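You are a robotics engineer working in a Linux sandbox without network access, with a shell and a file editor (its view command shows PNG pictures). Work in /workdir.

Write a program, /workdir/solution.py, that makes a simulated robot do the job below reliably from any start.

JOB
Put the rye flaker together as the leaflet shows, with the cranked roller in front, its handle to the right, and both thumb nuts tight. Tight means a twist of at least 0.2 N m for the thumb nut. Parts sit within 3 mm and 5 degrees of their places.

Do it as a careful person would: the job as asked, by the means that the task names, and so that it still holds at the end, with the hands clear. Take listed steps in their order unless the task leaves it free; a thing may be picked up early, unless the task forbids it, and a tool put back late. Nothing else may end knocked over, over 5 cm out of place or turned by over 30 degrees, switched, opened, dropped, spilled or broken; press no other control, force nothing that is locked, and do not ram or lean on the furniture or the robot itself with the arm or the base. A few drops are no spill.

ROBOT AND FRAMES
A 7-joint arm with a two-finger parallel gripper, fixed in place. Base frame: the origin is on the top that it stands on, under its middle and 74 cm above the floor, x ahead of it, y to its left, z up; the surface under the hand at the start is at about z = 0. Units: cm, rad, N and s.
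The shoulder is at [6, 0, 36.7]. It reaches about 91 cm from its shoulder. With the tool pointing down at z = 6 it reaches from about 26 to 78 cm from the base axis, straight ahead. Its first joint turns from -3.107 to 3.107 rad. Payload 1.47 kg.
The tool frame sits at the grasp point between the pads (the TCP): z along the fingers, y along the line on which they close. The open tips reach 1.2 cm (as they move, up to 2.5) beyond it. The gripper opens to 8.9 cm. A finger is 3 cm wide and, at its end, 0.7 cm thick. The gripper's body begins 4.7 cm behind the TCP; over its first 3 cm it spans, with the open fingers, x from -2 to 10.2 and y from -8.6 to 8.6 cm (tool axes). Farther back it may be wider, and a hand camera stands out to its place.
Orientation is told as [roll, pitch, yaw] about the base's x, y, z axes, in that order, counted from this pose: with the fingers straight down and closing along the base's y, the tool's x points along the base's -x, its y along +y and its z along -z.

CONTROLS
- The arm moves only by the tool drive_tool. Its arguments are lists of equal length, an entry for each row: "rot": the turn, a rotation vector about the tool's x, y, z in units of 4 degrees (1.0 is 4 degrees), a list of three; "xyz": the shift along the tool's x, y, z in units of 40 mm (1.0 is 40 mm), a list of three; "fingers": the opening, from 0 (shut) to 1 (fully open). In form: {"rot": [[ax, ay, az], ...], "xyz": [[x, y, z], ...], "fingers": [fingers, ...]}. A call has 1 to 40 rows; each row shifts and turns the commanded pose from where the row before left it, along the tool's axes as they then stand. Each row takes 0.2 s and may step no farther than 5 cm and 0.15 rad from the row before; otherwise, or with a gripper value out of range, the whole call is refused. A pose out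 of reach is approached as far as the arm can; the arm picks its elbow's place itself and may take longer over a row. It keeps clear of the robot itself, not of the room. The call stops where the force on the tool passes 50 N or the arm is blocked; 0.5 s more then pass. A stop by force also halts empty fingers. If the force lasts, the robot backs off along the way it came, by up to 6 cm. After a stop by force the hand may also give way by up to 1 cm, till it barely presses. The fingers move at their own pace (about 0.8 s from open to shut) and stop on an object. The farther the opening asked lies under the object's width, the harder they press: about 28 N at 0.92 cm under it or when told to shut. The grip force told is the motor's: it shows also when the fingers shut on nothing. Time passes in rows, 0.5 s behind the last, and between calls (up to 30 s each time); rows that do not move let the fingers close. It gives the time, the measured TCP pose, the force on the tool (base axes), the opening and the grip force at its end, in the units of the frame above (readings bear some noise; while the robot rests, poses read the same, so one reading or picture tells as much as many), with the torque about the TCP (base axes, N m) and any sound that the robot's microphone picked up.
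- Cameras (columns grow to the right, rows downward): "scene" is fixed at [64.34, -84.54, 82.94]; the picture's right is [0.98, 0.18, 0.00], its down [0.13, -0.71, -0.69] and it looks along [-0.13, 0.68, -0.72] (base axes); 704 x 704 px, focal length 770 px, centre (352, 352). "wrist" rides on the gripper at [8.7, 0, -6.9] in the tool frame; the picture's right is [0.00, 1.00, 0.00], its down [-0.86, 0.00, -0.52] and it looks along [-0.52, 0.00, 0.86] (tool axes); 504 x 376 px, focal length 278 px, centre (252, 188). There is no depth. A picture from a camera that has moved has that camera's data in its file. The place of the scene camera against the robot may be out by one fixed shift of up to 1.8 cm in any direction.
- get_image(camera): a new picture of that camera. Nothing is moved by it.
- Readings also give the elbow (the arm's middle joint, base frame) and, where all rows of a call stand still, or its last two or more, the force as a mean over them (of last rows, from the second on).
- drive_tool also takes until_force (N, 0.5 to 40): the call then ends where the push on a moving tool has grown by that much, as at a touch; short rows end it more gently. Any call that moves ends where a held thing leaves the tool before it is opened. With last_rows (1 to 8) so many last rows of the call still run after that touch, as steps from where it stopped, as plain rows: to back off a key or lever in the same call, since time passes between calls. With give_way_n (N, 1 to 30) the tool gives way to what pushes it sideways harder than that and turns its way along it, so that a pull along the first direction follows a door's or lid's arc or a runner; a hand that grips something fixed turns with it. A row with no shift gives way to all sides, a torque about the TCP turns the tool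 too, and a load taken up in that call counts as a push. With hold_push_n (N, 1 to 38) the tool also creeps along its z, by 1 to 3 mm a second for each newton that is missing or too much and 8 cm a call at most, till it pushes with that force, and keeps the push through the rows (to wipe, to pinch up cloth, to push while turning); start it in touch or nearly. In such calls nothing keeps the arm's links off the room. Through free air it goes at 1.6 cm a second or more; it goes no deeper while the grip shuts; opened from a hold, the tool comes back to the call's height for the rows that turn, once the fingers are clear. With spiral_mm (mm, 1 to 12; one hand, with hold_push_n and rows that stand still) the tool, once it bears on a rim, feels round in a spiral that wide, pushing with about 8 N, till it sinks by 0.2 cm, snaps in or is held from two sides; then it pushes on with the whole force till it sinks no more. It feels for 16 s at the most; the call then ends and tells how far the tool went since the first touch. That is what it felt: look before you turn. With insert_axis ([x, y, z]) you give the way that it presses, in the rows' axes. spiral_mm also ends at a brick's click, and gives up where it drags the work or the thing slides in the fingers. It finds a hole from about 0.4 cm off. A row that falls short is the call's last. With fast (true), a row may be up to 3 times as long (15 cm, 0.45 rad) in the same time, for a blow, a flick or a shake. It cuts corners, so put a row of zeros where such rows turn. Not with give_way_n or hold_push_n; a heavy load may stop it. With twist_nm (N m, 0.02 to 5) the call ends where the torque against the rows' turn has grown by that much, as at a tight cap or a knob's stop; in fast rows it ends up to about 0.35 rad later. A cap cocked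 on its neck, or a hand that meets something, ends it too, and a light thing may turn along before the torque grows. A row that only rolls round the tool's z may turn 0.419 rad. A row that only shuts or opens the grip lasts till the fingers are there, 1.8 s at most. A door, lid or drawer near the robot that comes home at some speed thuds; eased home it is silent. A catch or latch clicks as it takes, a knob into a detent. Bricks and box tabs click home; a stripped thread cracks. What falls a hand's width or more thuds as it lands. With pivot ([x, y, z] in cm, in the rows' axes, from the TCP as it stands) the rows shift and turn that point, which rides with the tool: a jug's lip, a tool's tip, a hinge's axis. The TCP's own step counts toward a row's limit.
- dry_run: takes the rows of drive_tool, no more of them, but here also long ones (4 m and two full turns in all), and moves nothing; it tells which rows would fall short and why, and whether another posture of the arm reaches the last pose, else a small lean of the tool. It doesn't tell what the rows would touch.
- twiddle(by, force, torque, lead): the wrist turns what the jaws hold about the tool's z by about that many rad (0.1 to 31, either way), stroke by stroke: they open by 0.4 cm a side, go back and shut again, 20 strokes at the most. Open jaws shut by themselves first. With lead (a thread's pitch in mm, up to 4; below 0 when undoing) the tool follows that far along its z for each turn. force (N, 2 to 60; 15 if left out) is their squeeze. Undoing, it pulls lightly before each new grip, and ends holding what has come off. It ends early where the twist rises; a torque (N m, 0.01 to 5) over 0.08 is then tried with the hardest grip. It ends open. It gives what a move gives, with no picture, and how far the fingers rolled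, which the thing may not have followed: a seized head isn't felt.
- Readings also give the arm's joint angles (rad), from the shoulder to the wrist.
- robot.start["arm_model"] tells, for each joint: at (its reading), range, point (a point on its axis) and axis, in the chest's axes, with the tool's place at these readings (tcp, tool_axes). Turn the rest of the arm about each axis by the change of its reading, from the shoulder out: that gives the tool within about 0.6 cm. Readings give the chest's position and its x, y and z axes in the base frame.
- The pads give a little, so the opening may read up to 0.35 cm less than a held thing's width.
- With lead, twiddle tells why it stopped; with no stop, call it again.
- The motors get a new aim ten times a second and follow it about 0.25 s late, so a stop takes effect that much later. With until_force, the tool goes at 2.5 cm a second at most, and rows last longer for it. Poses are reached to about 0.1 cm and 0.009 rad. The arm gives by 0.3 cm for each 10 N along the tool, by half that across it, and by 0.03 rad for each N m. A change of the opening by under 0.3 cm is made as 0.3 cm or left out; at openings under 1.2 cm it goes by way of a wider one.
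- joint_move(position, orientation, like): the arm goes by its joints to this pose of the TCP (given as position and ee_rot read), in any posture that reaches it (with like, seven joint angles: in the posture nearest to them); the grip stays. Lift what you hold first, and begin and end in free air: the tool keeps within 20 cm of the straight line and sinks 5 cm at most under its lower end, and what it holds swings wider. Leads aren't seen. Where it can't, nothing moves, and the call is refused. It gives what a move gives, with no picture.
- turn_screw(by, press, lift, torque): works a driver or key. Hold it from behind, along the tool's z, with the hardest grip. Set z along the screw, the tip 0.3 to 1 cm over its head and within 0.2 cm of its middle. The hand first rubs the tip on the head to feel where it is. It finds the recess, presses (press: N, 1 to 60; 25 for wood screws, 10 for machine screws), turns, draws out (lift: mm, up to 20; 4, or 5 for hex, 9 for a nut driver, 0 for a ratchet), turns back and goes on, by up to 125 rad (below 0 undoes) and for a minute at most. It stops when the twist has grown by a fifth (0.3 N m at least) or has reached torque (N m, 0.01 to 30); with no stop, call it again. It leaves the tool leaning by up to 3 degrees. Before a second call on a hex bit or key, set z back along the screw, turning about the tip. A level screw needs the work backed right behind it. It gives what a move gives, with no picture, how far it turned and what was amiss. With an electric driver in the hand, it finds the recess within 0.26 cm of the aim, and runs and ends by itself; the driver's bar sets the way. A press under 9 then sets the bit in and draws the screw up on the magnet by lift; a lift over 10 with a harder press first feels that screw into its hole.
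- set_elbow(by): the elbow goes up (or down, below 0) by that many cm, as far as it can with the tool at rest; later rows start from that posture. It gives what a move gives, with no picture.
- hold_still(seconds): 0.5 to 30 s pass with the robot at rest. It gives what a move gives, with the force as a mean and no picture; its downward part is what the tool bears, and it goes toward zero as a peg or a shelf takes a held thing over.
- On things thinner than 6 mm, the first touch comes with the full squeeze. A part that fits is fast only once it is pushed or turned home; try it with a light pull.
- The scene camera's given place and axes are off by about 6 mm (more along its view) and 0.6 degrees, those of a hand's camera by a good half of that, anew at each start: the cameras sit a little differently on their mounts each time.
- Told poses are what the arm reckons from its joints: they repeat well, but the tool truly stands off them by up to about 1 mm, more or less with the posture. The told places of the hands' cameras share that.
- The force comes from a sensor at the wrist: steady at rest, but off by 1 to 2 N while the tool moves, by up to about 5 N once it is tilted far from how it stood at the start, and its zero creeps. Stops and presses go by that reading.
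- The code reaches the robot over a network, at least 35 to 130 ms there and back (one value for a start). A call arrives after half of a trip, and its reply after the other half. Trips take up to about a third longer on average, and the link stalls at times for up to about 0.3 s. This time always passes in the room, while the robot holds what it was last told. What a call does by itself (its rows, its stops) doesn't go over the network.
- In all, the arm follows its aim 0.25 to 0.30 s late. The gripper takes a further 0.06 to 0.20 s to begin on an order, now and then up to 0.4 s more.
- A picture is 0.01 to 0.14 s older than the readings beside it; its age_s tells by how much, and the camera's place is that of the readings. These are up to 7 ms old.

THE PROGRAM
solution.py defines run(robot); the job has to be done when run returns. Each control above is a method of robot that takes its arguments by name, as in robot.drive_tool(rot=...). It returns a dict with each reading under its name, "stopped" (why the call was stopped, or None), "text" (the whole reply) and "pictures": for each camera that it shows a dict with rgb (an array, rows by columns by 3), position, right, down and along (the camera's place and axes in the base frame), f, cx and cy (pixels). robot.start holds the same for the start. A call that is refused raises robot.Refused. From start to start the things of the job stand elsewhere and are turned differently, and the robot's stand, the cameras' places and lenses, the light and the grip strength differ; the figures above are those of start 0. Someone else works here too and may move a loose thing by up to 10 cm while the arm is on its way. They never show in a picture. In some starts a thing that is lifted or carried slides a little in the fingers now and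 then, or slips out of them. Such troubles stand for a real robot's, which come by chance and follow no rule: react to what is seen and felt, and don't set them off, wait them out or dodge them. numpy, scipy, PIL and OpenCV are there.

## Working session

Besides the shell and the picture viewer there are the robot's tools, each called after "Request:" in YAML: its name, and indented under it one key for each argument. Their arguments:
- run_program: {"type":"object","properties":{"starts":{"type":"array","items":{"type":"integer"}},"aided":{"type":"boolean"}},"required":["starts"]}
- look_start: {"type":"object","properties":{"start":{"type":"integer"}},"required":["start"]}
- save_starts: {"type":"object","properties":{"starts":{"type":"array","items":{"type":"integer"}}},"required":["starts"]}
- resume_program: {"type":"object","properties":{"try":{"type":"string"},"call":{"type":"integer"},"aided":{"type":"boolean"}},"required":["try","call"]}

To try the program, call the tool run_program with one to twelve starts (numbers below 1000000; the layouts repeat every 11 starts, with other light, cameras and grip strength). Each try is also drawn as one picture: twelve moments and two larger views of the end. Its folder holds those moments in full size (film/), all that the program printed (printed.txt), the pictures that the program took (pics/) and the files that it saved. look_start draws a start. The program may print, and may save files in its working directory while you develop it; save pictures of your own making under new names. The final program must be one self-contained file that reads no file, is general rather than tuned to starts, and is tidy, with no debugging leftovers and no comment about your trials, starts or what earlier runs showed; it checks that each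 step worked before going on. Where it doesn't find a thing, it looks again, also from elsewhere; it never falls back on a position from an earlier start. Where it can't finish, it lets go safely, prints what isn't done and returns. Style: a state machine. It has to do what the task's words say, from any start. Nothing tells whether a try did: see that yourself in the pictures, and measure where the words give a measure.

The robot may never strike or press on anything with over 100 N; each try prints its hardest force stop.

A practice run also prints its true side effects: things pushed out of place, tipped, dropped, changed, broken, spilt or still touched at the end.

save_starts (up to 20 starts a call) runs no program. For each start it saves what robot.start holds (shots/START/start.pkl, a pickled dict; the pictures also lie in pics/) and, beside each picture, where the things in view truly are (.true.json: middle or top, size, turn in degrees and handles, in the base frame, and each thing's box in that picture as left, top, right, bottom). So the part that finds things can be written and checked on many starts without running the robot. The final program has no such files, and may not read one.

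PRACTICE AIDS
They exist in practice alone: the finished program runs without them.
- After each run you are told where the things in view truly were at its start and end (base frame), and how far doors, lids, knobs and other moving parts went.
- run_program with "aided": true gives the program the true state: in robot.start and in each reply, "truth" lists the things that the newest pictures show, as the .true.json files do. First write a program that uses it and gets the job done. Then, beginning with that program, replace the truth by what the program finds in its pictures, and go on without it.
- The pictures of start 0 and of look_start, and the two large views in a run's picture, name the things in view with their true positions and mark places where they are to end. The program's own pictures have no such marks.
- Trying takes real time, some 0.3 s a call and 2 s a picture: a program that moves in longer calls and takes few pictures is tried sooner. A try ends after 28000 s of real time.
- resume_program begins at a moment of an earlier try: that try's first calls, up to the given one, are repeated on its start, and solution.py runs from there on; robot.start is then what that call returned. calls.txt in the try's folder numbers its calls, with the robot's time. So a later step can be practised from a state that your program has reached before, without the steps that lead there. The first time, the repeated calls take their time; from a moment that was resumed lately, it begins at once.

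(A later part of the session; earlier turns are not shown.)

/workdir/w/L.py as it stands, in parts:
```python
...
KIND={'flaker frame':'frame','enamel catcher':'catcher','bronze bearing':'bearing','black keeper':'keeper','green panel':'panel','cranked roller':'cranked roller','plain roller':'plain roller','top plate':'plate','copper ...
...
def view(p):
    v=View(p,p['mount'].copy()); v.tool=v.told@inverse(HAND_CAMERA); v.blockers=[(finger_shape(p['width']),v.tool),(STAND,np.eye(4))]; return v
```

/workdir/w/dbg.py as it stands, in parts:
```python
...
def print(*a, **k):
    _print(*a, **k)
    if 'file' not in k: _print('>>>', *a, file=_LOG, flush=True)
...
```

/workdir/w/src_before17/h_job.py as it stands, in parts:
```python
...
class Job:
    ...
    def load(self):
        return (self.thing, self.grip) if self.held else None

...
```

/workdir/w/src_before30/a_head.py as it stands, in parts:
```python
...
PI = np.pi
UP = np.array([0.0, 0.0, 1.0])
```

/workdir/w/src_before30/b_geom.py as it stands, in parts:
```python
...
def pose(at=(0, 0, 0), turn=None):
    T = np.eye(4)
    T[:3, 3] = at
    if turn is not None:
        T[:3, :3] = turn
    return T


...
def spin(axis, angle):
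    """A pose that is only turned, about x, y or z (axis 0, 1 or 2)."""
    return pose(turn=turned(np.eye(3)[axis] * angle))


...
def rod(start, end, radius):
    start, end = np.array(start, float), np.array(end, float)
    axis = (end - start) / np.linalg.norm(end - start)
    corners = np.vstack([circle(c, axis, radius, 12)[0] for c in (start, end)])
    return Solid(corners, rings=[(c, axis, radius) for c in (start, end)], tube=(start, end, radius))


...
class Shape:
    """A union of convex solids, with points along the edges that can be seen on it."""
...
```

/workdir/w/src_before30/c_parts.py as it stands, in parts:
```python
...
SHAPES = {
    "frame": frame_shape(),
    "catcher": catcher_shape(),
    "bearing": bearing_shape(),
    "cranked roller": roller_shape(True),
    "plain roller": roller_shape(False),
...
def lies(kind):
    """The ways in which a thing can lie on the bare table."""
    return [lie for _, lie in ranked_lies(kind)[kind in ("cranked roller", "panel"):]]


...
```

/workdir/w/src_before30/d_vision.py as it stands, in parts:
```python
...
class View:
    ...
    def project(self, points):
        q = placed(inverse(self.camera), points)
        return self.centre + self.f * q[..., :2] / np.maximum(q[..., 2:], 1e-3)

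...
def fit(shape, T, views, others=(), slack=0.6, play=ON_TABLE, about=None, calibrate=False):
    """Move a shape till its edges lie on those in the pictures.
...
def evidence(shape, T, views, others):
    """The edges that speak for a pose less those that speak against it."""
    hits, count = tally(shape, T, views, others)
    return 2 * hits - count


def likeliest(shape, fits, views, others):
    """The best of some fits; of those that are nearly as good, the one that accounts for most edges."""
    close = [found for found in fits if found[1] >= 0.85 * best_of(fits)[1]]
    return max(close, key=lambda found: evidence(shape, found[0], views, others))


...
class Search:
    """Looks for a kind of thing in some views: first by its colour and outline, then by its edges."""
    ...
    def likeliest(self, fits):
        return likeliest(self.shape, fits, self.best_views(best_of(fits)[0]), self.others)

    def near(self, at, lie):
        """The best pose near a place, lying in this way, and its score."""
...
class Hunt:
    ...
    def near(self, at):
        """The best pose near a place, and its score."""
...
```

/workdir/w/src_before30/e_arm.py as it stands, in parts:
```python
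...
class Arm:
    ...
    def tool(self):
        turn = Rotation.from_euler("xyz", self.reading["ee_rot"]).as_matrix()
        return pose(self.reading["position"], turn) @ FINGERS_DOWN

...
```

```bash
cd /workdir && sed -n 163,345p runs/030_start45/log.txt | grep -v "^    fit" | cut -c1-200
```

```text
    leaflet [ 42.15 -41.53] 179 | frame [ 44.15 -14.91] 86 | rest [ 22.36 -31.81] 172 | cranked roller [ 22.91 -28.04] 172 | plain roller [ 21.85 -35.64] -7 | holder [ 59.5  -28.25] -179 | panel [ 59.
== plan catcher None
   cpu 5.3
    grip tilt 20 w 5.6 cost 1.45 park True at [ 80.85 -23.34   0.02]
== reach catcher catcher
50 drive 1  t 124.3 [ 61.47 -27.32  21.73] F [0.1 0.  0.2] w 7.6 0.0 q   
51 joint 0  t 127.0 [ 77.31 -20.22  11.88] F [0.1 0.1 0.1] w 7.6 0.1 q [-0.2  1.  -0.1  1.2 -0.1  0.6  0.6]  
52 drive 2  t 128.0 [ 77.3  -20.26   9.83] F [0.1 0.2 0.1] w 7.6 0.1 q   
53 picture 15
    measure catcher True [ 0.01  0.07 -0.01] 0.1 
== take catcher catcher
54 drive 1  t 129.5 [ 77.64 -20.47   8.39] F [ 0.   0.4 -0.2] w 7.6 0.0 q   
55 drive 3 {'until_force': 5.0} t 130.7 [ 78.06 -20.81   7.04] F [0.1 0.  0.2] w 7.6 0.1 q   
56 picture 16
57 drive 9 {'until_force': 5.0} t 133.4 [ 79.12 -21.74   3.17] F [ 0.  -0.1  0.2] w 7.6 0.1 q   
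58 drive 1  t 134.6 [ 79.12 -21.74   3.24] F [ 0.4 -0.1  0.4] w 5.61 24.9 q   
59 drive 2  t 135.6 [ 79.13 -21.74   3.24] F [0.3 0.  0.9] w 5.61 25.2 q   
60 picture 17
61 drive 3  t 137.2 [ 79.07 -21.72   5.51] F [ 0.   0.1 -1. ] w 5.61 24.3 q   
== park catcher catcher
62 drive 4  t 142.1 [ 79.02 -21.68  13.38] F [ 0.   0.2 -1.1] w 5.61 24.9 q   
63 joint 0  t 143.6 [ 56.91 -37.98  28.72] F [ 0.   0.1 -1.1] w 5.61 24.8 q [-0.6  0.5 -0.1  1.6 -0.   1.   0.3]  
64 joint 0  t 145.1 [ 31.21 -35.99  36.73] F [ 0.1  0.  -1. ] w 5.61 24.9 q [-0.9 -0.1 -0.   2.1 -0.   1.2  0. ]  
65 joint 0  t 147.5 [  3.53 -41.15  18.23] F [ 0.1  0.  -1. ] w 5.61 25.2 q [-1.6 -0.  -0.1  2.7 -0.7  0.2  1. ]  
66 drive 6  t 149.4 [  3.55 -41.14   8.2 ] F [ 0.   0.2 -1. ] w 5.61 24.7 q   
67 drive 3  t 150.6 [  3.55 -41.13   8.22] F [ 0.   0.1 -0.9] w 5.61 25.1 q   
68 picture 18
    hold  
69 drive 4  t 152.9 [  3.53 -41.13   5.5 ] F [ 0.   0.1 -1.1] w 5.61 24.1 q   
70 drive 8 {'until_force': 4.0} t 155.1 [  3.56 -41.2    3.22] F [0.2 0.4 0. ] w 5.61 25.0 q  stopped in row 8: the force on the tool changed by as much as was asked; the commanded pos 
71 drive 1  t 156.2 [  3.55 -41.14   3.22] F [-0.2  0.2  0. ] w 6.51 0.1 q   
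72 drive 1  t 157.1 [  3.55 -41.14   3.21] F [-0.2  0.2  0.1] w 6.51 0.1 q   
73 drive 7  t 159.1 [  3.54 -41.16  10.21] F [-0.1  0.2 -0.2] w 6.51 0.1 q   
   cpu 4.4
== plan catcher catcher
   cpu 3.7
    grip tilt 0 w 5.6 cost 0.18 park False at [  2.46 -43.13   0.  ]
== reach catcher catcher
74 drive 1  t 164.1 [  3.54 -41.17  10.2 ] F [-0.1  0.1  0. ] w 7.64 0.0 q   
75 drive 1  t 165.0 [  3.47 -41.14  12.18] F [ 0.   0.  -0.2] w 7.64 0.1 q   
76 joint 0  t 167.2 [  0.57 -46.44  11.85] F [0.  0.3 0.1] w 7.64 0.1 q [-1.6  0.4 -0.   2.3  0.   0.5  0.4]  
77 drive 2  t 168.3 [  0.62 -46.42   9.8 ] F [0.2 0.2 0. ] w 7.64 0.1 q   
78 picture 19
    measure catcher True [ 0.04 -0.   -0.01] 0.2 
== take catcher catcher
79 drive 1  t 169.6 [  0.59 -46.5    8.45] F [ 0.   0.  -0.1] w 7.64 0.0 q   
80 drive 4 {'until_force': 5.0} t 171.0 [  0.6  -46.47   6.82] F [ 0.   0.2 -0.1] w 7.64 0.1 q   
81 picture 20
82 drive 9 {'until_force': 5.0} t 173.6 [  0.67 -46.43   2.79] F [-0.1  0.3  0. ] w 7.64 0.0 q   
83 drive 1  t 174.9 [  0.67 -46.41   2.79] F [-0.1  0.6  0.3] w 5.61 24.7 q   
84 drive 2  t 175.9 [  0.67 -46.41   2.78] F [-0.1  0.3  0.8] w 5.61 25.1 q   
85 picture 21
86 drive 3  t 177.3 [  0.56 -46.43   5.05] F [ 0.   0.3 -1. ] w 5.61 25.4 q   
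== carry catcher catcher
87 drive 10  t 181.0 [  0.56 -46.42  25.03] F [ 0.   0.2 -1.2] w 5.61 24.8 q   
88 joint 0  t 182.6 [ 34.53 -42.98  24.15] F [-0.2  0.1 -1. ] w 5.61 25.1 q [-1.   0.2 -0.   2.   0.   0.9  0.1]  
89 joint 0  t 185.0 [ 59.78 -15.8   22.56] F [ 0.   0.2 -0.1] w 4.43 0.0 q [-0.3  0.4 -0.   1.8  0.   0.9 -0.2] the held thing left the tool; the commanded pose is now the measured one {'heard': 'thud
>>> trouble: the catcher has left the fingers
== recover catcher catcher
90 drive 1  t 187.0 [ 59.87 -15.68  22.57] F [-0.1  0.2  0. ] w 6.51 0.1 q   
== plan catcher catcher
    grip tilt 0 w 5.6 cost 0.18 park False at [  2.5  -43.13  -0.01]
== find catcher catcher
91 drive 1  t 188.2 [ 59.87 -15.68  22.56] F [-0.1  0.1  0. ] w 8.88 0.1 q   
92 joint 0  t 189.4 [ 63.85 -17.05  26.28] F [-0.1  0.1 -0.2] w 8.88 0.0 q [-0.2  0.4 -0.   1.7  0.   0.9 -0. ]  
93 picture 22
94 drive 1  t 190.4 [ 63.87 -17.    26.35] F [-0.1  0.2  0.1] w 8.88 0.0 q   
95 joint 0  t 193.1 [ 58.45 -19.91  26.32] F [0.1 0.3 0. ] w 8.88 0.0 q [-0.3  0.4 -0.1  1.8 -0.1  1.   1.6]  
96 picture 23
97 drive 1  t 194.0 [ 58.45 -19.89  26.34] F [ 0.   0.2 -0.1] w 8.88 0.1 q   
98 joint 0  t 198.5 [ 60.81 -11.65  26.35] F [0.1 0.1 0.2] w 8.88 0.0 q [-0.3  0.4  0.   1.8  0.1  1.  -1.6]  
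99 picture 24
    among catcher 0.67 [ 57.76 -16.4    3.4 ] up -1.00
100 drive 1  t 204.1 [ 60.84 -11.68  26.3 ] F [0.  0.2 0. ] w 8.88 0.0 q   
101 joint 0  t 207.8 [ 59.54 -18.46  22.4 ] F [0.1 0.1 0.2] w 8.88 0.0 q [-0.2  0.4 -0.1  1.9 -0.1  0.8  0.9]  
102 picture 25
103 drive 1  t 208.8 [ 59.54 -18.42  22.36] F [0.  0.3 0.1] w 8.88 0.1 q   
104 joint 0  t 211.9 [ 60.59 -15.07  22.34] F [-0.2  0.2 -0.1] w 8.88 0.2 q [-0.4  0.4  0.1  1.9  0.1  0.8 -0.9]  
105 picture 26
    among catcher 0.69 [ 57.79 -16.53   3.4 ] up -1.00
   cpu 11.5
    leaflet [ 42.15 -41.53] 179 | frame [ 44.15 -14.91] 86 | rest [ 22.36 -31.81] 172 | cranked roller [ 22.91 -28.04] 172 | plain roller [ 21.85 -35.64] -7 | holder [ 59.5  -28.25] -179 | panel [ 59.
== plan catcher catcher
   cpu 9.9
    grip tilt 3 w 5.6 cost 0.47 park True at [ 57.9  -16.28   4.43]
== reach catcher catcher
106 drive 1  t 229.4 [ 60.6  -15.06  22.34] F [-0.1  0.1 -0.1] w 7.6 0.0 q   
107 joint 0  t 231.0 [ 59.61 -16.59  12.29] F [-0.1  0.2  0. ] w 7.6 0.1 q [-0.3  0.6  0.   1.8  0.1  0.7 -0.4]  
108 drive 2  t 232.1 [ 59.63 -16.6   10.37] F [-0.1  0.1 -0.1] w 7.6 0.0 q   
109 picture 27
    measure catcher True [ 0.14 -0.02  0.12] 0.7 
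== take catcher catcher
110 drive 1  t 233.2 [ 59.6  -16.39   9.06] F [0.  0.1 0. ] w 7.6 0.1 q   
111 drive 4 {'until_force': 5.0} t 234.7 [ 59.64 -16.39   7.5 ] F [-0.3  0.  -0.1] w 7.6 0.0 q   
112 picture 28
113 drive 8 {'until_force': 5.0} t 237.1 [ 59.67 -16.3    3.51] F [-0.1  0.2  0. ] w 7.6 0.1 q   
114 drive 1  t 238.3 [ 59.67 -16.31   3.58] F [0.8 0.  1.1] w 5.61 25.1 q   
115 drive 2  t 239.4 [ 59.65 -16.32   3.58] F [ 1.  -0.5  1.2] w 5.61 24.8 q   
116 picture 29
117 drive 3  t 240.9 [ 59.64 -16.13   5.62] F [-0.1  0.1 -1.3] w 5.61 24.8 q   
== park catcher catcher
118 drive 6  t 249.3 [ 59.61 -16.12  17.62] F [-0.1  0.1 -1.1] w 5.61 25.2 q   
119 joint 0  t 251.7 [ 34.66 -41.83  22.55] F [ 0.   0.1 -1.2] w 5.61 25.1 q [-1.   0.2 -0.   2.1  0.1  0.8 -0.8]  
120 joint 0  t 253.4 [  2.71 -44.32  25.69] F [-0.1  0.  -1. ] w 5.61 25.2 q [-1.6 -0.  -0.1  2.3  0.2  0.8 -1.3]  
121 drive 10  t 256.9 [  2.73 -44.47   7.74] F [-0.1  0.  -1. ] w 5.61 24.7 q   
122 drive 3  t 258.1 [  2.74 -44.45   7.72] F [ 0.   0.1 -1. ] w 5.61 24.5 q   
123 picture 30
    hold  
124 drive 4  t 260.5 [  2.6  -44.36   4.85] F [ 0.   0.  -1.1] w 5.61 24.2 q   
125 drive 7 {'until_force': 4.0} t 262.4 [  2.6  -44.34   2.99] F [-0.2  0.  -1. ] w 5.61 24.8 q  stopped in row 7: the force on the tool changed by as much as was asked; the commanded pos 
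126 drive 3  t 263.7 [  2.68 -44.45   2.95] F [-0.3  0.   1.1] w 5.61 24.6 q   
127 drive 3 {'until_force': 4.0} t 264.8 [  2.68 -44.36   2.89] F [ 0.   0.1 -1.2] w 5.61 25.3 q  stopped in row 2: the force on the tool changed by as much as was asked; the commanded pos 
128 drive 3  t 266.0 [  2.62 -44.42   2.9 ] F [-0.5 -0.2  2.2] w 5.61 25.0 q   
129 drive 2 {'until_force': 4.0} t 267.1 [  2.61 -44.37   2.86] F [ 0.2  0.  -1. ] w 5.61 25.4 q  stopped in row 2: the force on the tool changed by as much as was asked; the commanded pos 
130 drive 1  t 268.1 [  2.6  -44.39   2.88] F [0. 0. 0.] w 6.51 0.0 q   
131 drive 1  t 268.9 [  2.6  -44.38   2.87] F [0.2 0.1 0. ] w 6.51 0.0 q   
132 drive 7  t 271.0 [  2.6  -44.32   9.83] F [-0.1 -0.1  0. ] w 6.51 0.0 q   
   cpu 7.5
== plan catcher catcher
   cpu 11.5
    grip tilt 0 w 5.6 cost 0.00 park True at [  1.14 -43.48   3.4 ]
== reach catcher catcher
133 drive 1  t 283.7 [  2.6  -44.33   9.82] F [-0.1 -0.1 -0.1] w 7.64 0.0 q   
134 drive 1  t 284.7 [  2.55 -44.38  11.91] F [ 0.  -0.1  0. ] w 7.64 0.1 q   
135 joint 0  t 289.5 [  2.84 -44.48  11.65] F [-0.1  0.  -0.1] w 7.64 0.1 q [-1.6  0.3 -0.1  2.3  0.1  0.5  2. ]  
136 drive 2  t 290.5 [  2.82 -44.53   9.67] F [ 0.   0.  -0.1] w 7.64 0.0 q   
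137 picture 31
    among catcher 0.73 [  1.16 -43.45  -0.01] up 1.00
    measure catcher True [ 0.02  0.03 -3.4 ] 180.0 
   cpu 3.1
== plan catcher catcher
   cpu 3.4
    grip tilt 0 w 5.6 cost 0.18 park False at [  1.16 -43.45  -0.01]
== reach catcher catcher
138 drive 1  t 297.8 [  2.82 -44.51   9.68] F [0. 0. 0.] w 7.64 0.1 q   
139 drive 1  t 298.9 [  2.86 -44.54  11.71] F [0.  0.  0.1] w 7.64 0.1 q   
140 joint 0  t 303.2 [  4.42 -45.41  11.81] F [-0.1  0.   0.1] w 7.64 0.1 q [-1.6  0.3 -0.   2.3  0.   0.5 -1.1]  
141 drive 2  t 304.3 [  4.39 -45.38   9.87] F [0. 0. 0.] w 7.64 0.1 q   
142 picture 32
    measure catcher True [-0.08 -0.    0.01] 0.0 
== take catcher catcher
143 drive 1  t 306.0 [  4.33 -45.47   8.39] F [0.1 0.  0.1] w 7.64 0.1 q   
144 drive 4 {'until_force': 5.0} t 307.4 [  4.29 -45.46   6.82] F [-0.1  0.   0.1] w 7.64 0.1 q   
145 picture 33
146 drive 8 {'until_force': 5.0} t 309.8 [  4.22 -45.39   2.78] F [0.  0.1 0.1] w 7.64 0.1 q   
147 drive 1  t 311.1 [  4.23 -45.39   2.8 ] F [-0.3  0.5  1. ] w 5.61 24.9 q   
148 drive 2  t 312.1 [  4.24 -45.38   2.8 ] F [-0.3  0.4  0.4] w 5.61 25.0 q   
149 picture 34
150 drive 3  t 313.6 [  4.29 -45.4    5.07] F [ 0.   0.1 -1.1] w 5.61 24.6 q   
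== carry catcher catcher
151 drive 9  t 317.7 [  4.25 -45.42  23.11] F [ 0.  -0.1 -1. ] w 5.61 24.7 q   
152 joint 0  t 320.1 [ 35.71 -41.4   23.22] F [-0.1  0.  -1.1] w 5.61 24.9 q [-0.9  0.2 -0.   2.   0.   0.9 -0.6]  
153 joint 0  t 322.4 [ 59.72 -15.97  22.53] F [ 0.  0. -1.] w 5.61 24.7 q [-0.3  0.4 -0.   1.8  0.   0.9 -0.2]  
154 drive 4  t 324.7 [ 59.83 -15.89  17.53] F [ 0.   0.  -0.9] w 5.61 24.6 q   
== align catcher catcher
155 drive 3  t 325.9 [ 59.82 -15.87  17.54] F [ 0.1  0.1 -1. ] w 5.61 24.7 q   
156 picture 35
    hold  
    frame True [ 44.15 -14.91  -0.03] 86.4 
157 drive 13  t 329.7 [ 59.78 -15.9    6.44] F [ 0.  -0.1 -1.1] w 5.61 24.7 q   
158 picture 36
```

```bash
cd /workdir && cat w/kinds.py w/pickonly.py; cat w/L.py; cat w/show.py; cat w/t47.py
```

```text
KINDS=['cranked roller','plain roller','panel','nut']; NDROPS=3; ALONG=False


# dev harness: take each part, let it fall, find it, take it again; nothing is seated
import random
_todo = [k for k in KINDS]
_state = {'left': NDROPS, 'home': True}
def choose(self):
    if not _todo: return None
    self.step = next(s for s in STEPS if s.kind == _todo[0])
    return self.plan if self.world.loose(self.step.kind) else self.give_up
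def _next(self, ok):
    log('!! RESULT', _todo[0], 'ok' if ok else 'FAIL', 'left', _state['left']); _todo.pop(0); _state['left'] = NDROPS
_give_up = Job.give_up
def give_up(self):
    try: _give_up(self)
    except Exception as e: log('!! give_up raised', repr(e))
    self.hand.load = None
    if self.step is None: return None
    _next(self, False); return self.choose
def carry(self):
    hand, arm, P = self.hand, self.arm, self.planner
    if _state['left'] == 0:
        self.park(); _next(self, True); return self.choose
    if self.thing.kind in CARRIER and not _state['home'] and not _state.get('parked'):
        log('!! recovered', self.thing.kind); _state['parked'] = True; return self.park
    _state['left'] -= 1; self.tries[self.step] = 0; _state['parked'] = False
    self.path = P.way_in(self.thing, P.ways_in(self.thing, self.step), self.grip)[1]
    r = self.path and P.route(arm.aim, arm.q, self.grip.tool(self.frame.T @ self.path[0]), arm.width, hand.load)
    if r:
        for T in r[0]: hand.line(T)
        if _state['left'] == NDROPS - 2 and ALONG:
            q = r[1] + random.uniform(0.2, 0.9) * (r[3] - r[1]); arm.swing(arm.joints.forward(q)[0], q)
    keep = arm.opening
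    log('!! drop', self.thing.kind, arm.aim[:3, 3])
    arm.grip(arm.width + 0.5); arm.rest(2); arm.grip(keep); arm.rest(2); hand.check_load()
    log('!! did not fall'); return self.carry
_take = Job.take
def take(self):
    _state['home'] = self.thing.carrier is not None
    log('!! take', self.thing.kind, 'w %.1f open %.1f cost %.1f topples %s propped %s park %s' % (self.grip.width, self.grip.opening, self.grip.cost, self.grip.topples, self.thing.propped, self.parking)); return _take(self)
Job.take = take
_find = Job.find
def find(self):
    n = len(_shots); r = _find(self)
    if self.step:
        seen = {}
        for p in _shots[n:]:
            for t in p['truth'] or []:
                if KIND.get(t['name']) == self.step.kind: seen[tuple(t['centre'])] = (t['size'], t['yaw'], t['tilt'], t['foot_top_z'])
        log('!! truth', n, len(_shots), seen, 'known', [(t.middle, round(t.T[2, 2], 2)) for t in self.world.all(self.step.kind)])
    return r
def _w(f):
    def g(self):
        self.state = f.__name__; return f(self)
    return g
Job.choose, Job.give_up, Job.carry, Job.find = choose, _w(give_up), _w(carry), find
World.missing = lambda self, m=World.missing: [k for k in m(self) if k in _todo or k not in KINDS]
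import os; os.environ['OPENBLAS_NUM_THREADS']='1'
import sys,glob,pickle,json,time; sys.path.insert(0,'/workdir/w')
from vw import load, mont
for f in sorted(glob.glob(os.environ.get('SRC','/workdir/src')+'/[a-z]_*.py')): exec(compile(open(f).read(),f,'exec'))
np.set_printoptions(precision=2,suppress=True,linewidth=170)
exec('def draw'+open('/workdir/w/dims.py').read().split('def draw')[1].split('def fitdims')[0])
def start(s): return pickle.load(open(f'/workdir/shots/{s}/start.pkl','rb'))
KIND={'flaker frame':'frame','enamel catcher':'catcher','bronze bearing':'bearing','black keeper':'keeper','green panel':'panel','cranked roller':'cranked roller','plain roller':'plain roller','top plate':'plate','copper hopper':'hopper','thumb nut':'nut','panel holder':'holder','roller rest':'rest','leaflet':'leaflet'}
def true_pose(t):
    k=KIND.get(t['name']); 
    if k is None: return None,None
    c=np.array(t['centre'],float); T=upright(c[0],c[1],np.radians(t['yaw']),t['foot_top_z'][0])
    if k=='frame': T=T@pose((0,2.25,0))
    if k=='catcher': T=T@pose((0,1,0))
    if k=='leaflet': T=T@pose((0,-9.65,0))
    if 'roller' in k: T[:3,3]=t['handles'][0]
    return k,T
def truths(shots):
    d={}
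    for p in shots:
        for t in p['truth'] or []: d[(t['name'],tuple(np.round(np.array(t['centre'])/2)))]=t
    return [true_pose(t) for t in d.values() if t['name'] in KIND]
def topview(items,F,ext=28,k=10,label=''):
    im=np.full((2*ext*k,2*ext*k,3),255,np.uint8); B=inverse(F)
    for g in range(-25,26,5):
        c=int((ext+g)*k); cv2.line(im,(c,0),(c,2*ext*k),(225,225,225)); cv2.line(im,(0,c),(2*ext*k,c),(225,225,225))
    for shape,T in items:
        for so in shape.solids:
            P=placed(B@T,so.corners)[:,:2]*(1,-1)
            cv2.polylines(im,[cv2.convexHull(((P+ext)*k).astype(np.int32))],True,(150,60,0),1)
    r=placed(B,(6,0,0))[:2]*(1,-1); cv2.line(im,(ext*k,ext*k),tuple(((r+ext)*k).astype(int)),(0,0,255))
    cv2.putText(im,label,(5,20),0,.7,(0,0,0),2); return im
def rebuild(run,i):
    sh=load(run+'/'); p=sh[i]; st=pickle.load(open('/workdir/runs/%s/start.pkl'%run,'rb')); J=Joints(st); W=World(J); P=Planner(W)
    W.add_table(View(st['pictures']['scene']))
    for o in sh:
        if o['state'] in ('survey','gather','find'): W.add_table(View(o))
    W.things=[Thing(k,T) for k,T in p['things']]
    if W.one('leaflet'): W.square_walls()
    F=W.one('frame')
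    for t in W.things:
        for c in W.things:
            if c.kind in CARRIED and t.kind in CARRIED[c.kind][0] and np.linalg.norm((t.at-c.at)[:2])<5: t.carrier=c
        if F and t is not F and any(s.kind==t.kind and np.linalg.norm(placed(F.T,s.seat)-t.at)<.5 for s in STEPS): t.carrier=F
    for s in STEPS:
        for t in W.things:
            if F and s.kind==t.kind and np.linalg.norm(placed(F.T,s.seat)-t.at)<.5: W.seated[s]=t
    return sh,J,W,P
def view(p):
    v=View(p,p['mount'].copy()); v.tool=v.told@inverse(HAND_CAMERA); v.blockers=[(finger_shape(p['width']),v.tool),(STAND,np.eye(4))]; return v
exec(open('/workdir/w/L.py').read())
# show.py run idx[,idx..] [k] [raw]
sh=load(sys.argv[1]+'/'); ims=[]
k=float(sys.argv[3]) if len(sys.argv)>3 else 1.5
for i in map(int,sys.argv[2].split(',')):
    p=sh[i]; v=View(p,p['mount'] if p['cam']=='wrist' else None)
    tool=v.told@inverse(HAND_CAMERA); v.blockers=[(finger_shape(p['width']),tool)] if p['cam']=='wrist' else []
    items=[(SHAPES[a],T) for a,T in p['things']]
    if p['held']:
        H=tool@p['held'][1]; c=[j for j,(a,T) in enumerate(p['things']) if a==p['held'][0]]
        j=p.get('held_index',c[0]); items[j]=(items[j][0],H)
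    im=cv2.resize(np.ascontiguousarray(v.rgb[:,:,::-1]),None,fx=k,fy=k,interpolation=cv2.INTER_CUBIC)
    if 'raw' not in sys.argv:
      for shape,T in items:
        P,_=visible_edges(shape,T,v,[o for o in items if o[1] is not T])
        for a in (v.project(placed(T,P))+.5)*k-.5: cv2.circle(im,(int(a[0]*8),int(a[1]*8)),6,(255,0,255),-1,cv2.LINE_AA,3)
    cv2.putText(im,'%d: %s'%(i,p['tag']),(3,14),0,.5,(0,255,255)); ims.append(im)
n=2 if k>1.1 else 3
while len(ims)%n and len(ims)>n: ims.append(ims[0]*0)
cv2.imwrite('/workdir/w/a.png',np.vstack([np.hstack(ims[i:i+n]) for i in range(0,len(ims),n)]))
exec(open('/workdir/w/L.py').read())
sh,J,W,P=rebuild('029_start1',104); W.unknown=8.5
print([(t.kind,t.at) for t in W.things if t.kind in('nut','rest','leaflet')])
t=[t for t in W.all('nut') if t.at[1]<-35][0]; t.fallen=True; print(t.T)
step=STEPS[10]; seating=P.seating(t,step)
for lie in better_lies('nut',t.T):
    G=grips('nut',t.T,lie); print(lie[2],len(G),[(round(P.pick_cost(t,t.T,g),1)) for g in G])
G=P.odd_grips(t); print(len(G))
for tool,pinch in G[:40]:
    g=Grip(inverse(tool)@t.T,pinch,0,np.eye(4),True); g.opening=g.width+NARROW
    tools=[backed(tool,APPROACH),tool,shifted(tool,LIFT*UP)]
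    print('%.1f %.1f'%(pinch.width,pinch.cost),tool[:3,2],P.pick_cost(t,t.T,g),P.followed(tools,(t,)) is not None,[round(W.hand_room(U,g.opening,(t,)),1) for U in dense(tools[:2],2.5)])
cv2.imwrite('/workdir/w/a.png',topview(W.shapes(),pose(t.at),22,12))
```

```bash
cd /workdir && for d in runs/0*; do if [ -f $d/log.txt ] && ! grep -q "NDROPS" $d/solution.py; then grep -H -B0 "held thing left" $d/log.txt | cut -c1-170; fi; done; grep -n "thud" runs/0[23]*/log.txt | wc -l
```

```text
runs/013_start3/log.txt:85 drive 6  t 159.7 [43.14 17.34 17.1 ] F [ 0.2 -0.2 -0.4] w 0.49 0.1 q  stopped in row 5: the held thing left the tool; the commanded pose is now
runs/014_start7/log.txt:172 drive 9  t 296.9 [ 15.64 -57.16  25.4 ] F [0.2 0.7 0.3] w 0.36 0.1 q  stopped in row 9: the held thing left the tool; the commanded pose is no
runs/024_start34/log.txt:123 drive 4  t 239.5 [64.45 -5.81 13.52] F [-0.2 -0.2 -0.1] w 0.32 0.1 q  stopped in row 4: the held thing left the tool; the commanded pose is n
runs/027_start36/log.txt:377 drive 5  t 697.9 [28.23 19.49 14.19] F [ 0.2 -0.9 -0.4] w 1.36 0.0 q  stopped in row 5: the held thing left the tool; the commanded pose is n
runs/027_start38/log.txt:68 drive 4  t 142.1 [ 66.32 -51.97  13.45] F [ 0.2  0.2 -0.2] w 4.4 0.1 q  stopped in row 4: the held thing left the tool; the commanded pose is 
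--
runs/027_start38/log.txt:407 drive 5  t 651.4 [  9.68 -23.73  14.69] F [-0.3 -0.5 -0.9] w 2.73 0.0 q  stopped in row 5: the held thing left the tool; the commanded pose i
runs/027_start39/log.txt:154 drive 4  t 272.0 [ 72.34 -25.52  12.94] F [-0.4 -0.2  1.1] w 0.32 0.1 q  stopped in row 4: the held thing left the tool; the commanded pose i
--
runs/027_start39/log.txt:233 joint 0  t 394.9 [ 55.73 -26.15  16.75] F [-1.9 -4.2  1.8] w 0.37 0.1 q [-0.5  0.5 -0.   1.8 -0.   0.8 -1. ] the held thing left the tool; th
runs/030_start41/log.txt:73 drive 13  t 158.8 [  8.23 -52.2    9.4 ] F [0.  0.2 0. ] w 0.97 0.1 q  stopped in row 12: the held thing left the tool; the commanded pose is 
--
runs/030_start41/log.txt:214 drive 4  t 385.2 [ 18.07 -35.81  14.59] F [-0.2  0.1 -0.2] w 2.69 0.2 q  stopped in row 3: the held thing left the tool; the commanded pose i
runs/030_start42/log.txt:155 drive 4  t 254.0 [ 71.26 -18.65  19.  ] F [-0.1 -0.2 -0.7] w 1.77 0.1 q  stopped in row 3: the held thing left the tool; the commanded pose i
runs/030_start45/log.txt:89 joint 0  t 185.0 [ 59.78 -15.8   22.56] F [ 0.   0.2 -0.1] w 4.43 0.0 q [-0.3  0.4 -0.   1.8  0.   0.9 -0.2] the held thing left the tool; the
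--
runs/030_start45/log.txt:375 drive 4  t 635.3 [64.02 -0.94 13.26] F [-0.2  0.1  0.2] w 0.44 0.1 q  stopped in row 4: the held thing left the tool; the commanded pose is n
58
```

```bash
cd /workdir && cat > w/t50.py <<'EOF'
exec(open('/workdir/w/L.py').read())
import collections
out=[]
for d in sorted(glob.glob('/workdir/runs/0*')):
    if not os.path.exists(d+'/shots.pkl'): continue
    run=os.path.basename(d)
    try: sh=load(run+'/')
    except Exception as e: continue
    c=collections.Counter()
    for i,p in enumerate(sh):
        if not isinstance(p,dict) or 'state' not in p or 'things' not in p: continue
        for t in p.get('truth') or []:
            if t['name'] in KIND and t.get('tilt',0)>20 and p['state'] in('reach','take','find'): c[(KIND[t['name']],round(t['tilt']/10)*10,p['state'])]+=1
    if c: print(run,dict(c))
EOF
python3 w/t50.py 2>&1 | cut -c1-600; du -sh runs; df -h /workdir | tail -1
```

```text
018_start2 {('bearing', 90, 'find'): 5, ('bearing', 90, 'reach'): 2, ('bearing', 90, 'take'): 4}
018_start9 {('catcher', 90, 'find'): 5}
023_start1007 {('cranked roller', 160, 'find'): 49, ('cranked roller', 160, 'reach'): 14, ('cranked roller', 160, 'take'): 16, ('cranked roller', 170, 'take'): 16, ('cranked roller', 180, 'find'): 13, ('cranked roller', 180, 'reach'): 5, ('cranked roller', 180, 'take'): 7, ('cranked roller', 170, 'reach'): 12, ('panel', 90, 'find'): 37, ('panel', 90, 'reach'): 17, ('panel', 90, 'take'): 27, ('keeper', 90, 'find'): 29, ('keeper', 90, 'reach'): 14, ('keeper', 90, 'take'): 21, ('cranked roller', 170, 'find'): 9, ('hopper', 80, 'find'): 19, ('hopper', 80, 'reach'): 4, ('hopper', 80, 'take'): 8}
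023_start1027 {('cranked roller', 90, 'find'): 39, ('cranked roller', 90, 'reach'): 2, ('cranked roller', 90, 'take'): 4, ('cranked roller', 180, 'find'): 5, ('plain roller', 100, 'find'): 170, ('cranked roller', 180, 'reach'): 1, ('plain roller', 100, 'reach'): 22, ('cranked roller', 180, 'take'): 2, ('plain roller', 100, 'take'): 38, ('cranked roller', 170, 'find'): 165, ('cranked roller', 170, 'reach'): 21, ('cranked roller', 170, 'take'): 36, ('panel', 90, 'find'): 157, ('panel', 90, 'reach'): 18, ('panel', 90, 'take'): 30, ('keeper', 180, 'take'): 1, ('keeper', 90, 'find'): 5, ('keeper', 
023_start13 {('cranked roller', 50, 'find'): 209, ('cranked roller', 50, 'reach'): 21, ('cranked roller', 50, 'take'): 38, ('plain roller', 120, 'find'): 172, ('plain roller', 120, 'reach'): 19, ('plain roller', 120, 'take'): 34, ('panel', 90, 'find'): 8, ('panel', 90, 'reach'): 3, ('panel', 90, 'take'): 6, ('keeper', 90, 'find'): 317, ('keeper', 90, 'reach'): 29, ('keeper', 90, 'take'): 50, ('panel', 80, 'find'): 156, ('panel', 80, 'reach'): 14, ('panel', 80, 'take'): 24, ('nut', 40, 'find'): 65, ('nut', 40, 'reach'): 9, ('nut', 40, 'take'): 16, ('nut', 90, 'find'): 46, ('nut', 90, 'reach'): 
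023_start23 {('plain roller', 40, 'find'): 214, ('plain roller', 40, 'reach'): 28, ('plain roller', 40, 'take'): 45, ('panel', 90, 'find'): 201, ('panel', 90, 'reach'): 24, ('panel', 90, 'take'): 37, ('keeper', 90, 'find'): 185, ('keeper', 90, 'reach'): 36, ('keeper', 90, 'take'): 50, ('nut', 160, 'find'): 80, ('nut', 160, 'reach'): 12, ('nut', 160, 'take'): 16, ('nut', 90, 'find'): 75, ('nut', 90, 'reach'): 11, ('nut', 90, 'take'): 14, ('hopper', 80, 'find'): 47, ('hopper', 80, 'reach'): 8, ('hopper', 80, 'take'): 10}
029_start1 {('plain roller', 30, 'find'): 31, ('plain roller', 30, 'reach'): 12, ('plain roller', 30, 'take'): 22, ('nut', 90, 'find'): 10, ('nut', 90, 'reach'): 2, ('nut', 90, 'take'): 2, ('nut', 180, 'find'): 5, ('nut', 180, 'reach'): 1}
029_start2 {('plain roller', 20, 'find'): 3, ('plain roller', 20, 'reach'): 1, ('plain roller', 20, 'take'): 2, ('plain roller', 30, 'reach'): 28, ('plain roller', 30, 'take'): 28, ('plain roller', 30, 'find'): 24, ('nut', 180, 'find'): 10, ('nut', 180, 'reach'): 18, ('nut', 180, 'take'): 8, ('nut', 90, 'reach'): 2, ('nut', 90, 'take'): 4}
029_start3 {('cranked roller', 90, 'reach'): 10, ('plain roller', 170, 'reach'): 10, ('cranked roller', 90, 'take'): 20, ('plain roller', 170, 'take'): 20, ('cranked roller', 90, 'find'): 24, ('plain roller', 170, 'find'): 24, ('nut', 180, 'find'): 5, ('nut', 180, 'reach'): 1, ('nut', 180, 'take'): 2, ('nut', 90, 'reach'): 1, ('nut', 90, 'take'): 2}
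4.5G	runs
/dev/vda        252G  6.2G   76G   8% /
```

```bash
cd /workdir && cat > w/t51.py <<'EOF'
exec(open('/workdir/w/L.py').read())
kind=sys.argv[1]; crops=[]
for run in sys.argv[2:]:
    sh=load(run+'/')
    for i,p in enumerate(sh):
        if p['state']!='reach' or p['held']: continue
        v=view(p)
        for t in p['truth'] or []:
            if KIND.get(t['name'])!=kind or np.linalg.norm(v.tool[:3,3]-t['centre'])>11 or t['foot_top_z'][0]>0.3: continue
            c=np.array(t['centre'],float)
            others=[(SHAPES[k],T) for k,T in p['things'] if not(k==kind and np.linalg.norm(T[:3,3]-c)<6)]
            S=Search(kind,[v],others); fits=[S.near(c*(1,1,0),lie) for lie in lies(kind)]
            ev=[evidence(S.shape,T,[v],others) for T,_ in fits]
            best=S.likeliest(fits)[0]
            print(run,i,'tilt',t['tilt'],'->',round(np.degrees(np.arccos(np.clip(best[2,2],-1,1)))),np.array([s for _,s in fits]),np.array(ev).round())
            a=v.project(c[None])[0].astype(int); r=int(SHAPES[kind].radius*1.3*v.f/np.linalg.norm(v.eye-c))
            im=cv2.getRectSubPix(v.rgb,(2*r,2*r),tuple(map(float,a))); im=cv2.resize(im,(200,200),interpolation=cv2.INTER_CUBIC)[:,:,::-1].copy()
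            cv2.putText(im,'%d t%d'%(i,t['tilt']),(3,14),0,.5,(0,255,255)); crops.append(im)
while len(crops)%7: crops.append(crops[0]*0)
cv2.imwrite('/workdir/w/a.png',np.vstack([np.hstack(crops[i:i+7]) for i in range(0,len(crops),7)]))
EOF
python3 w/t51.py nut 029_start1 029_start2 029_start3 023_start23 023_start1007
```

```text
029_start1 89 tilt 0 -> 0 [0.82 0.65 0.53 0.67] [130.  34. -33.  69.]
029_start1 97 tilt 0 -> 0 [0.83 0.74 0.58 0.73] [119.  52. -24.  76.]
029_start1 105 tilt 180 -> 180 [0.74 0.79 0.61 0.75] [50. 61. -6. 78.]
029_start2 80 tilt 0 -> 0 [0.81 0.77 0.6  0.76] [ 94.  53. -13.  74.]
029_start2 88 tilt 180 -> 180 [0.77 0.8  0.71 0.81] [ 77.  75.  46. 113.]
029_start2 92 tilt 180 -> 180 [0.69 0.56 0.62 0.78] [ 33. -36. -14.  74.]
029_start2 96 tilt 90 -> 90 [0.65 0.73 0.87 0.63] [  2.  46. 134.  18.]
029_start2 100 tilt 0 -> 0 [0.81 0.68 0.58 0.7 ] [ 97.  46. -17.  71.]
029_start2 108 tilt 180 -> 38 [0.61 0.72 0.6  0.66] [18. 57. 20. 45.]
029_start2 109 tilt 180 -> 180 [0.75 0.69 0.66 0.77] [45. 21.  4. 88.]
029_start2 110 tilt 180 -> 38 [0.63 0.75 0.62 0.66] [-3. 54. 13. 22.]
029_start2 111 tilt 180 -> 180 [0.72 0.68 0.66 0.78] [38. 18. 22. 83.]
029_start2 112 tilt 180 -> 38 [0.61 0.7  0.6  0.6 ] [-5. 56. 27.  6.]
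029_start2 113 tilt 180 -> 180 [0.75 0.7  0.64 0.78] [ 47.  23. -15.  91.]
029_start2 114 tilt 180 -> 180 [0.67 0.67 0.68 0.72] [ 9. 11. 36. 50.]
029_start2 118 tilt 180 -> 0 [0.73 0.65 0.64 0.68] [41. -1.  4. 17.]
029_start2 119 tilt 180 -> 180 [0.71 0.67 0.61 0.72] [33.  7. -4. 56.]
029_start2 120 tilt 180 -> 0 [0.76 0.63 0.61 0.68] [48. -6. -4. 23.]
029_start2 121 tilt 180 -> 180 [0.72 0.71 0.66 0.71] [36. 33. 19. 59.]
029_start2 122 tilt 180 -> 0 [0.77 0.69 0.64 0.68] [59. 33. 17. 17.]
029_start2 123 tilt 180 -> 180 [0.74 0.69 0.63 0.78] [ 47.  23. -12.  95.]
029_start2 124 tilt 180 -> 0 [0.74 0.68 0.64 0.7 ] [41. 28.  3. 37.]
029_start2 125 tilt 180 -> 180 [0.72 0.73 0.62 0.72] [34. 37.  3. 55.]
029_start2 126 tilt 180 -> 180 [0.74 0.58 0.59 0.78] [ 42. -27. -22.  79.]
029_start2 130 tilt 90 -> 90 [0.66 0.76 0.78 0.63] [ 7. 67. 85. 23.]
029_start2 134 tilt 0 -> 0 [0.85 0.76 0.61 0.76] [108.  55. -26.  79.]
029_start2 142 tilt 0 -> 0 [0.82 0.72 0.6  0.73] [101.  47. -19.  66.]
029_start3 98 tilt 0 -> 0 [0.82 0.75 0.58 0.75] [ 95.  48. -23.  66.]
029_start3 106 tilt 0 -> 0 [0.83 0.81 0.57 0.79] [ 98.  70. -26.  87.]
029_start3 114 tilt 180 -> 90 [0.66 0.61 0.65 0.68] [  0. -10.  25.  14.]
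029_start3 118 tilt 90 -> 90 [0.58 0.69 0.82 0.59] [  7.  37. 117. -15.]
029_start3 122 tilt 0 -> 0 [0.84 0.78 0.6  0.75] [106.  62. -10.  72.]
029_start3 130 tilt 0 -> 0 [0.8  0.76 0.6  0.75] [ 91.  50. -11.  64.]
023_start23 228 tilt 0 -> 0 [0.81 0.65 0.52 0.67] [116.  40. -22.  72.]
023_start23 236 tilt 0 -> 0 [0.84 0.78 0.54 0.72] [107.  59. -32.  69.]
023_start1007 119 tilt 0 -> 0 [0.82 0.75 0.56 0.76] [ 92.  47. -35.  73.]
023_start1007 121 tilt 0 -> 0 [0.83 0.75 0.6  0.76] [ 97.  52. -24.  63.]
023_start1007 123 tilt 0 -> 0 [0.81 0.76 0.59 0.74] [ 95.  53. -20.  60.]
023_start1007 125 tilt 0 -> 0 [0.81 0.75 0.57 0.74] [ 95.  50. -34.  57.]
023_start1007 127 tilt 0 -> 0 [0.83 0.75 0.59 0.74] [100.  45. -34.  53.]
023_start1007 129 tilt 0 -> 0 [0.83 0.76 0.58 0.75] [ 96.  46. -29.  62.]
023_start1007 131 tilt 0 -> 0 [0.83 0.74 0.58 0.76] [ 95.  42. -28.  78.]
```

View /workdir/w/a.png

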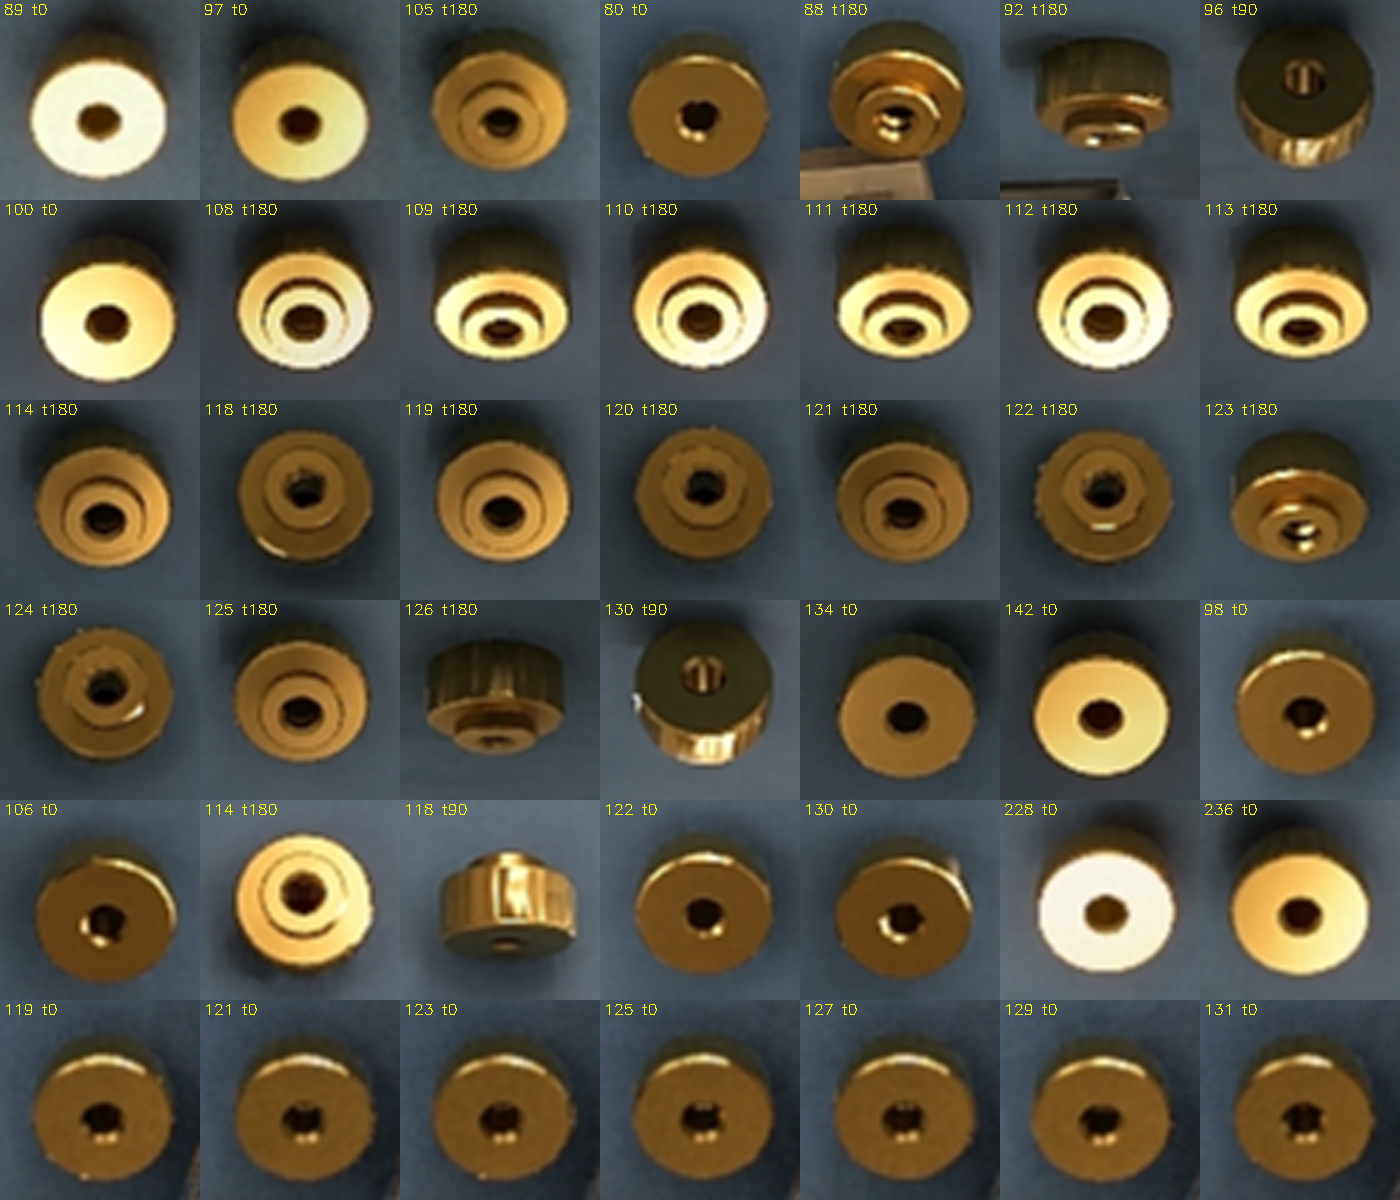

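```bash
cd /workdir && cat > w/t52.py <<'EOF'
exec(open('/workdir/w/L.py').read())
cases=[]
for run in ['029_start1','029_start2','029_start3']:
    sh=load(run+'/')
    for i,p in enumerate(sh):
        if p['state']!='reach' or p['held']: continue
        v=view(p)
        for t in p['truth'] or []:
            if KIND.get(t['name'])=='nut' and np.linalg.norm(v.tool[:3,3]-t['centre'])<11 and t['tilt']>170: cases.append((v,np.array(t['centre'],float)))
for r in (0.6,0.7,0.75,0.8):
  for h in (0.3,0.4,0.5):
    for hole in (0.3,0.36):
        S=Shape([rod((0,0,h),(0,0,1.6),1.3),rod((0,0,0),(0,0,h),r)],[((0,0,z),UP,hole) for z in(0,1.6)],step=0.1)
        sc=[fit(S,pose(c*(1,1,0)+1.6*UP)@spin(1,PI),[v],slack=0.3)[1] for v,c in cases]
        print(r,h,hole,'%.3f'%np.mean(sc))
EOF
python3 w/t52.py
```

```text
0.6 0.3 0.3 0.627
0.6 0.3 0.36 0.637
0.6 0.4 0.3 0.646
0.6 0.4 0.36 0.675
0.6 0.5 0.3 0.682
0.6 0.5 0.36 0.698
0.7 0.3 0.3 0.746
0.7 0.3 0.36 0.750
0.7 0.4 0.3 0.797
0.7 0.4 0.36 0.813
0.7 0.5 0.3 0.805
0.7 0.5 0.36 0.822
0.75 0.3 0.3 0.779
0.75 0.3 0.36 0.789
0.75 0.4 0.3 0.829
0.75 0.4 0.36 0.847
0.75 0.5 0.3 0.829
0.75 0.5 0.36 0.844
0.8 0.3 0.3 0.765
0.8 0.3 0.36 0.774
0.8 0.4 0.3 0.810
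0.8 0.4 0.36 0.833
0.8 0.5 0.3 0.811
0.8 0.5 0.36 0.825
```

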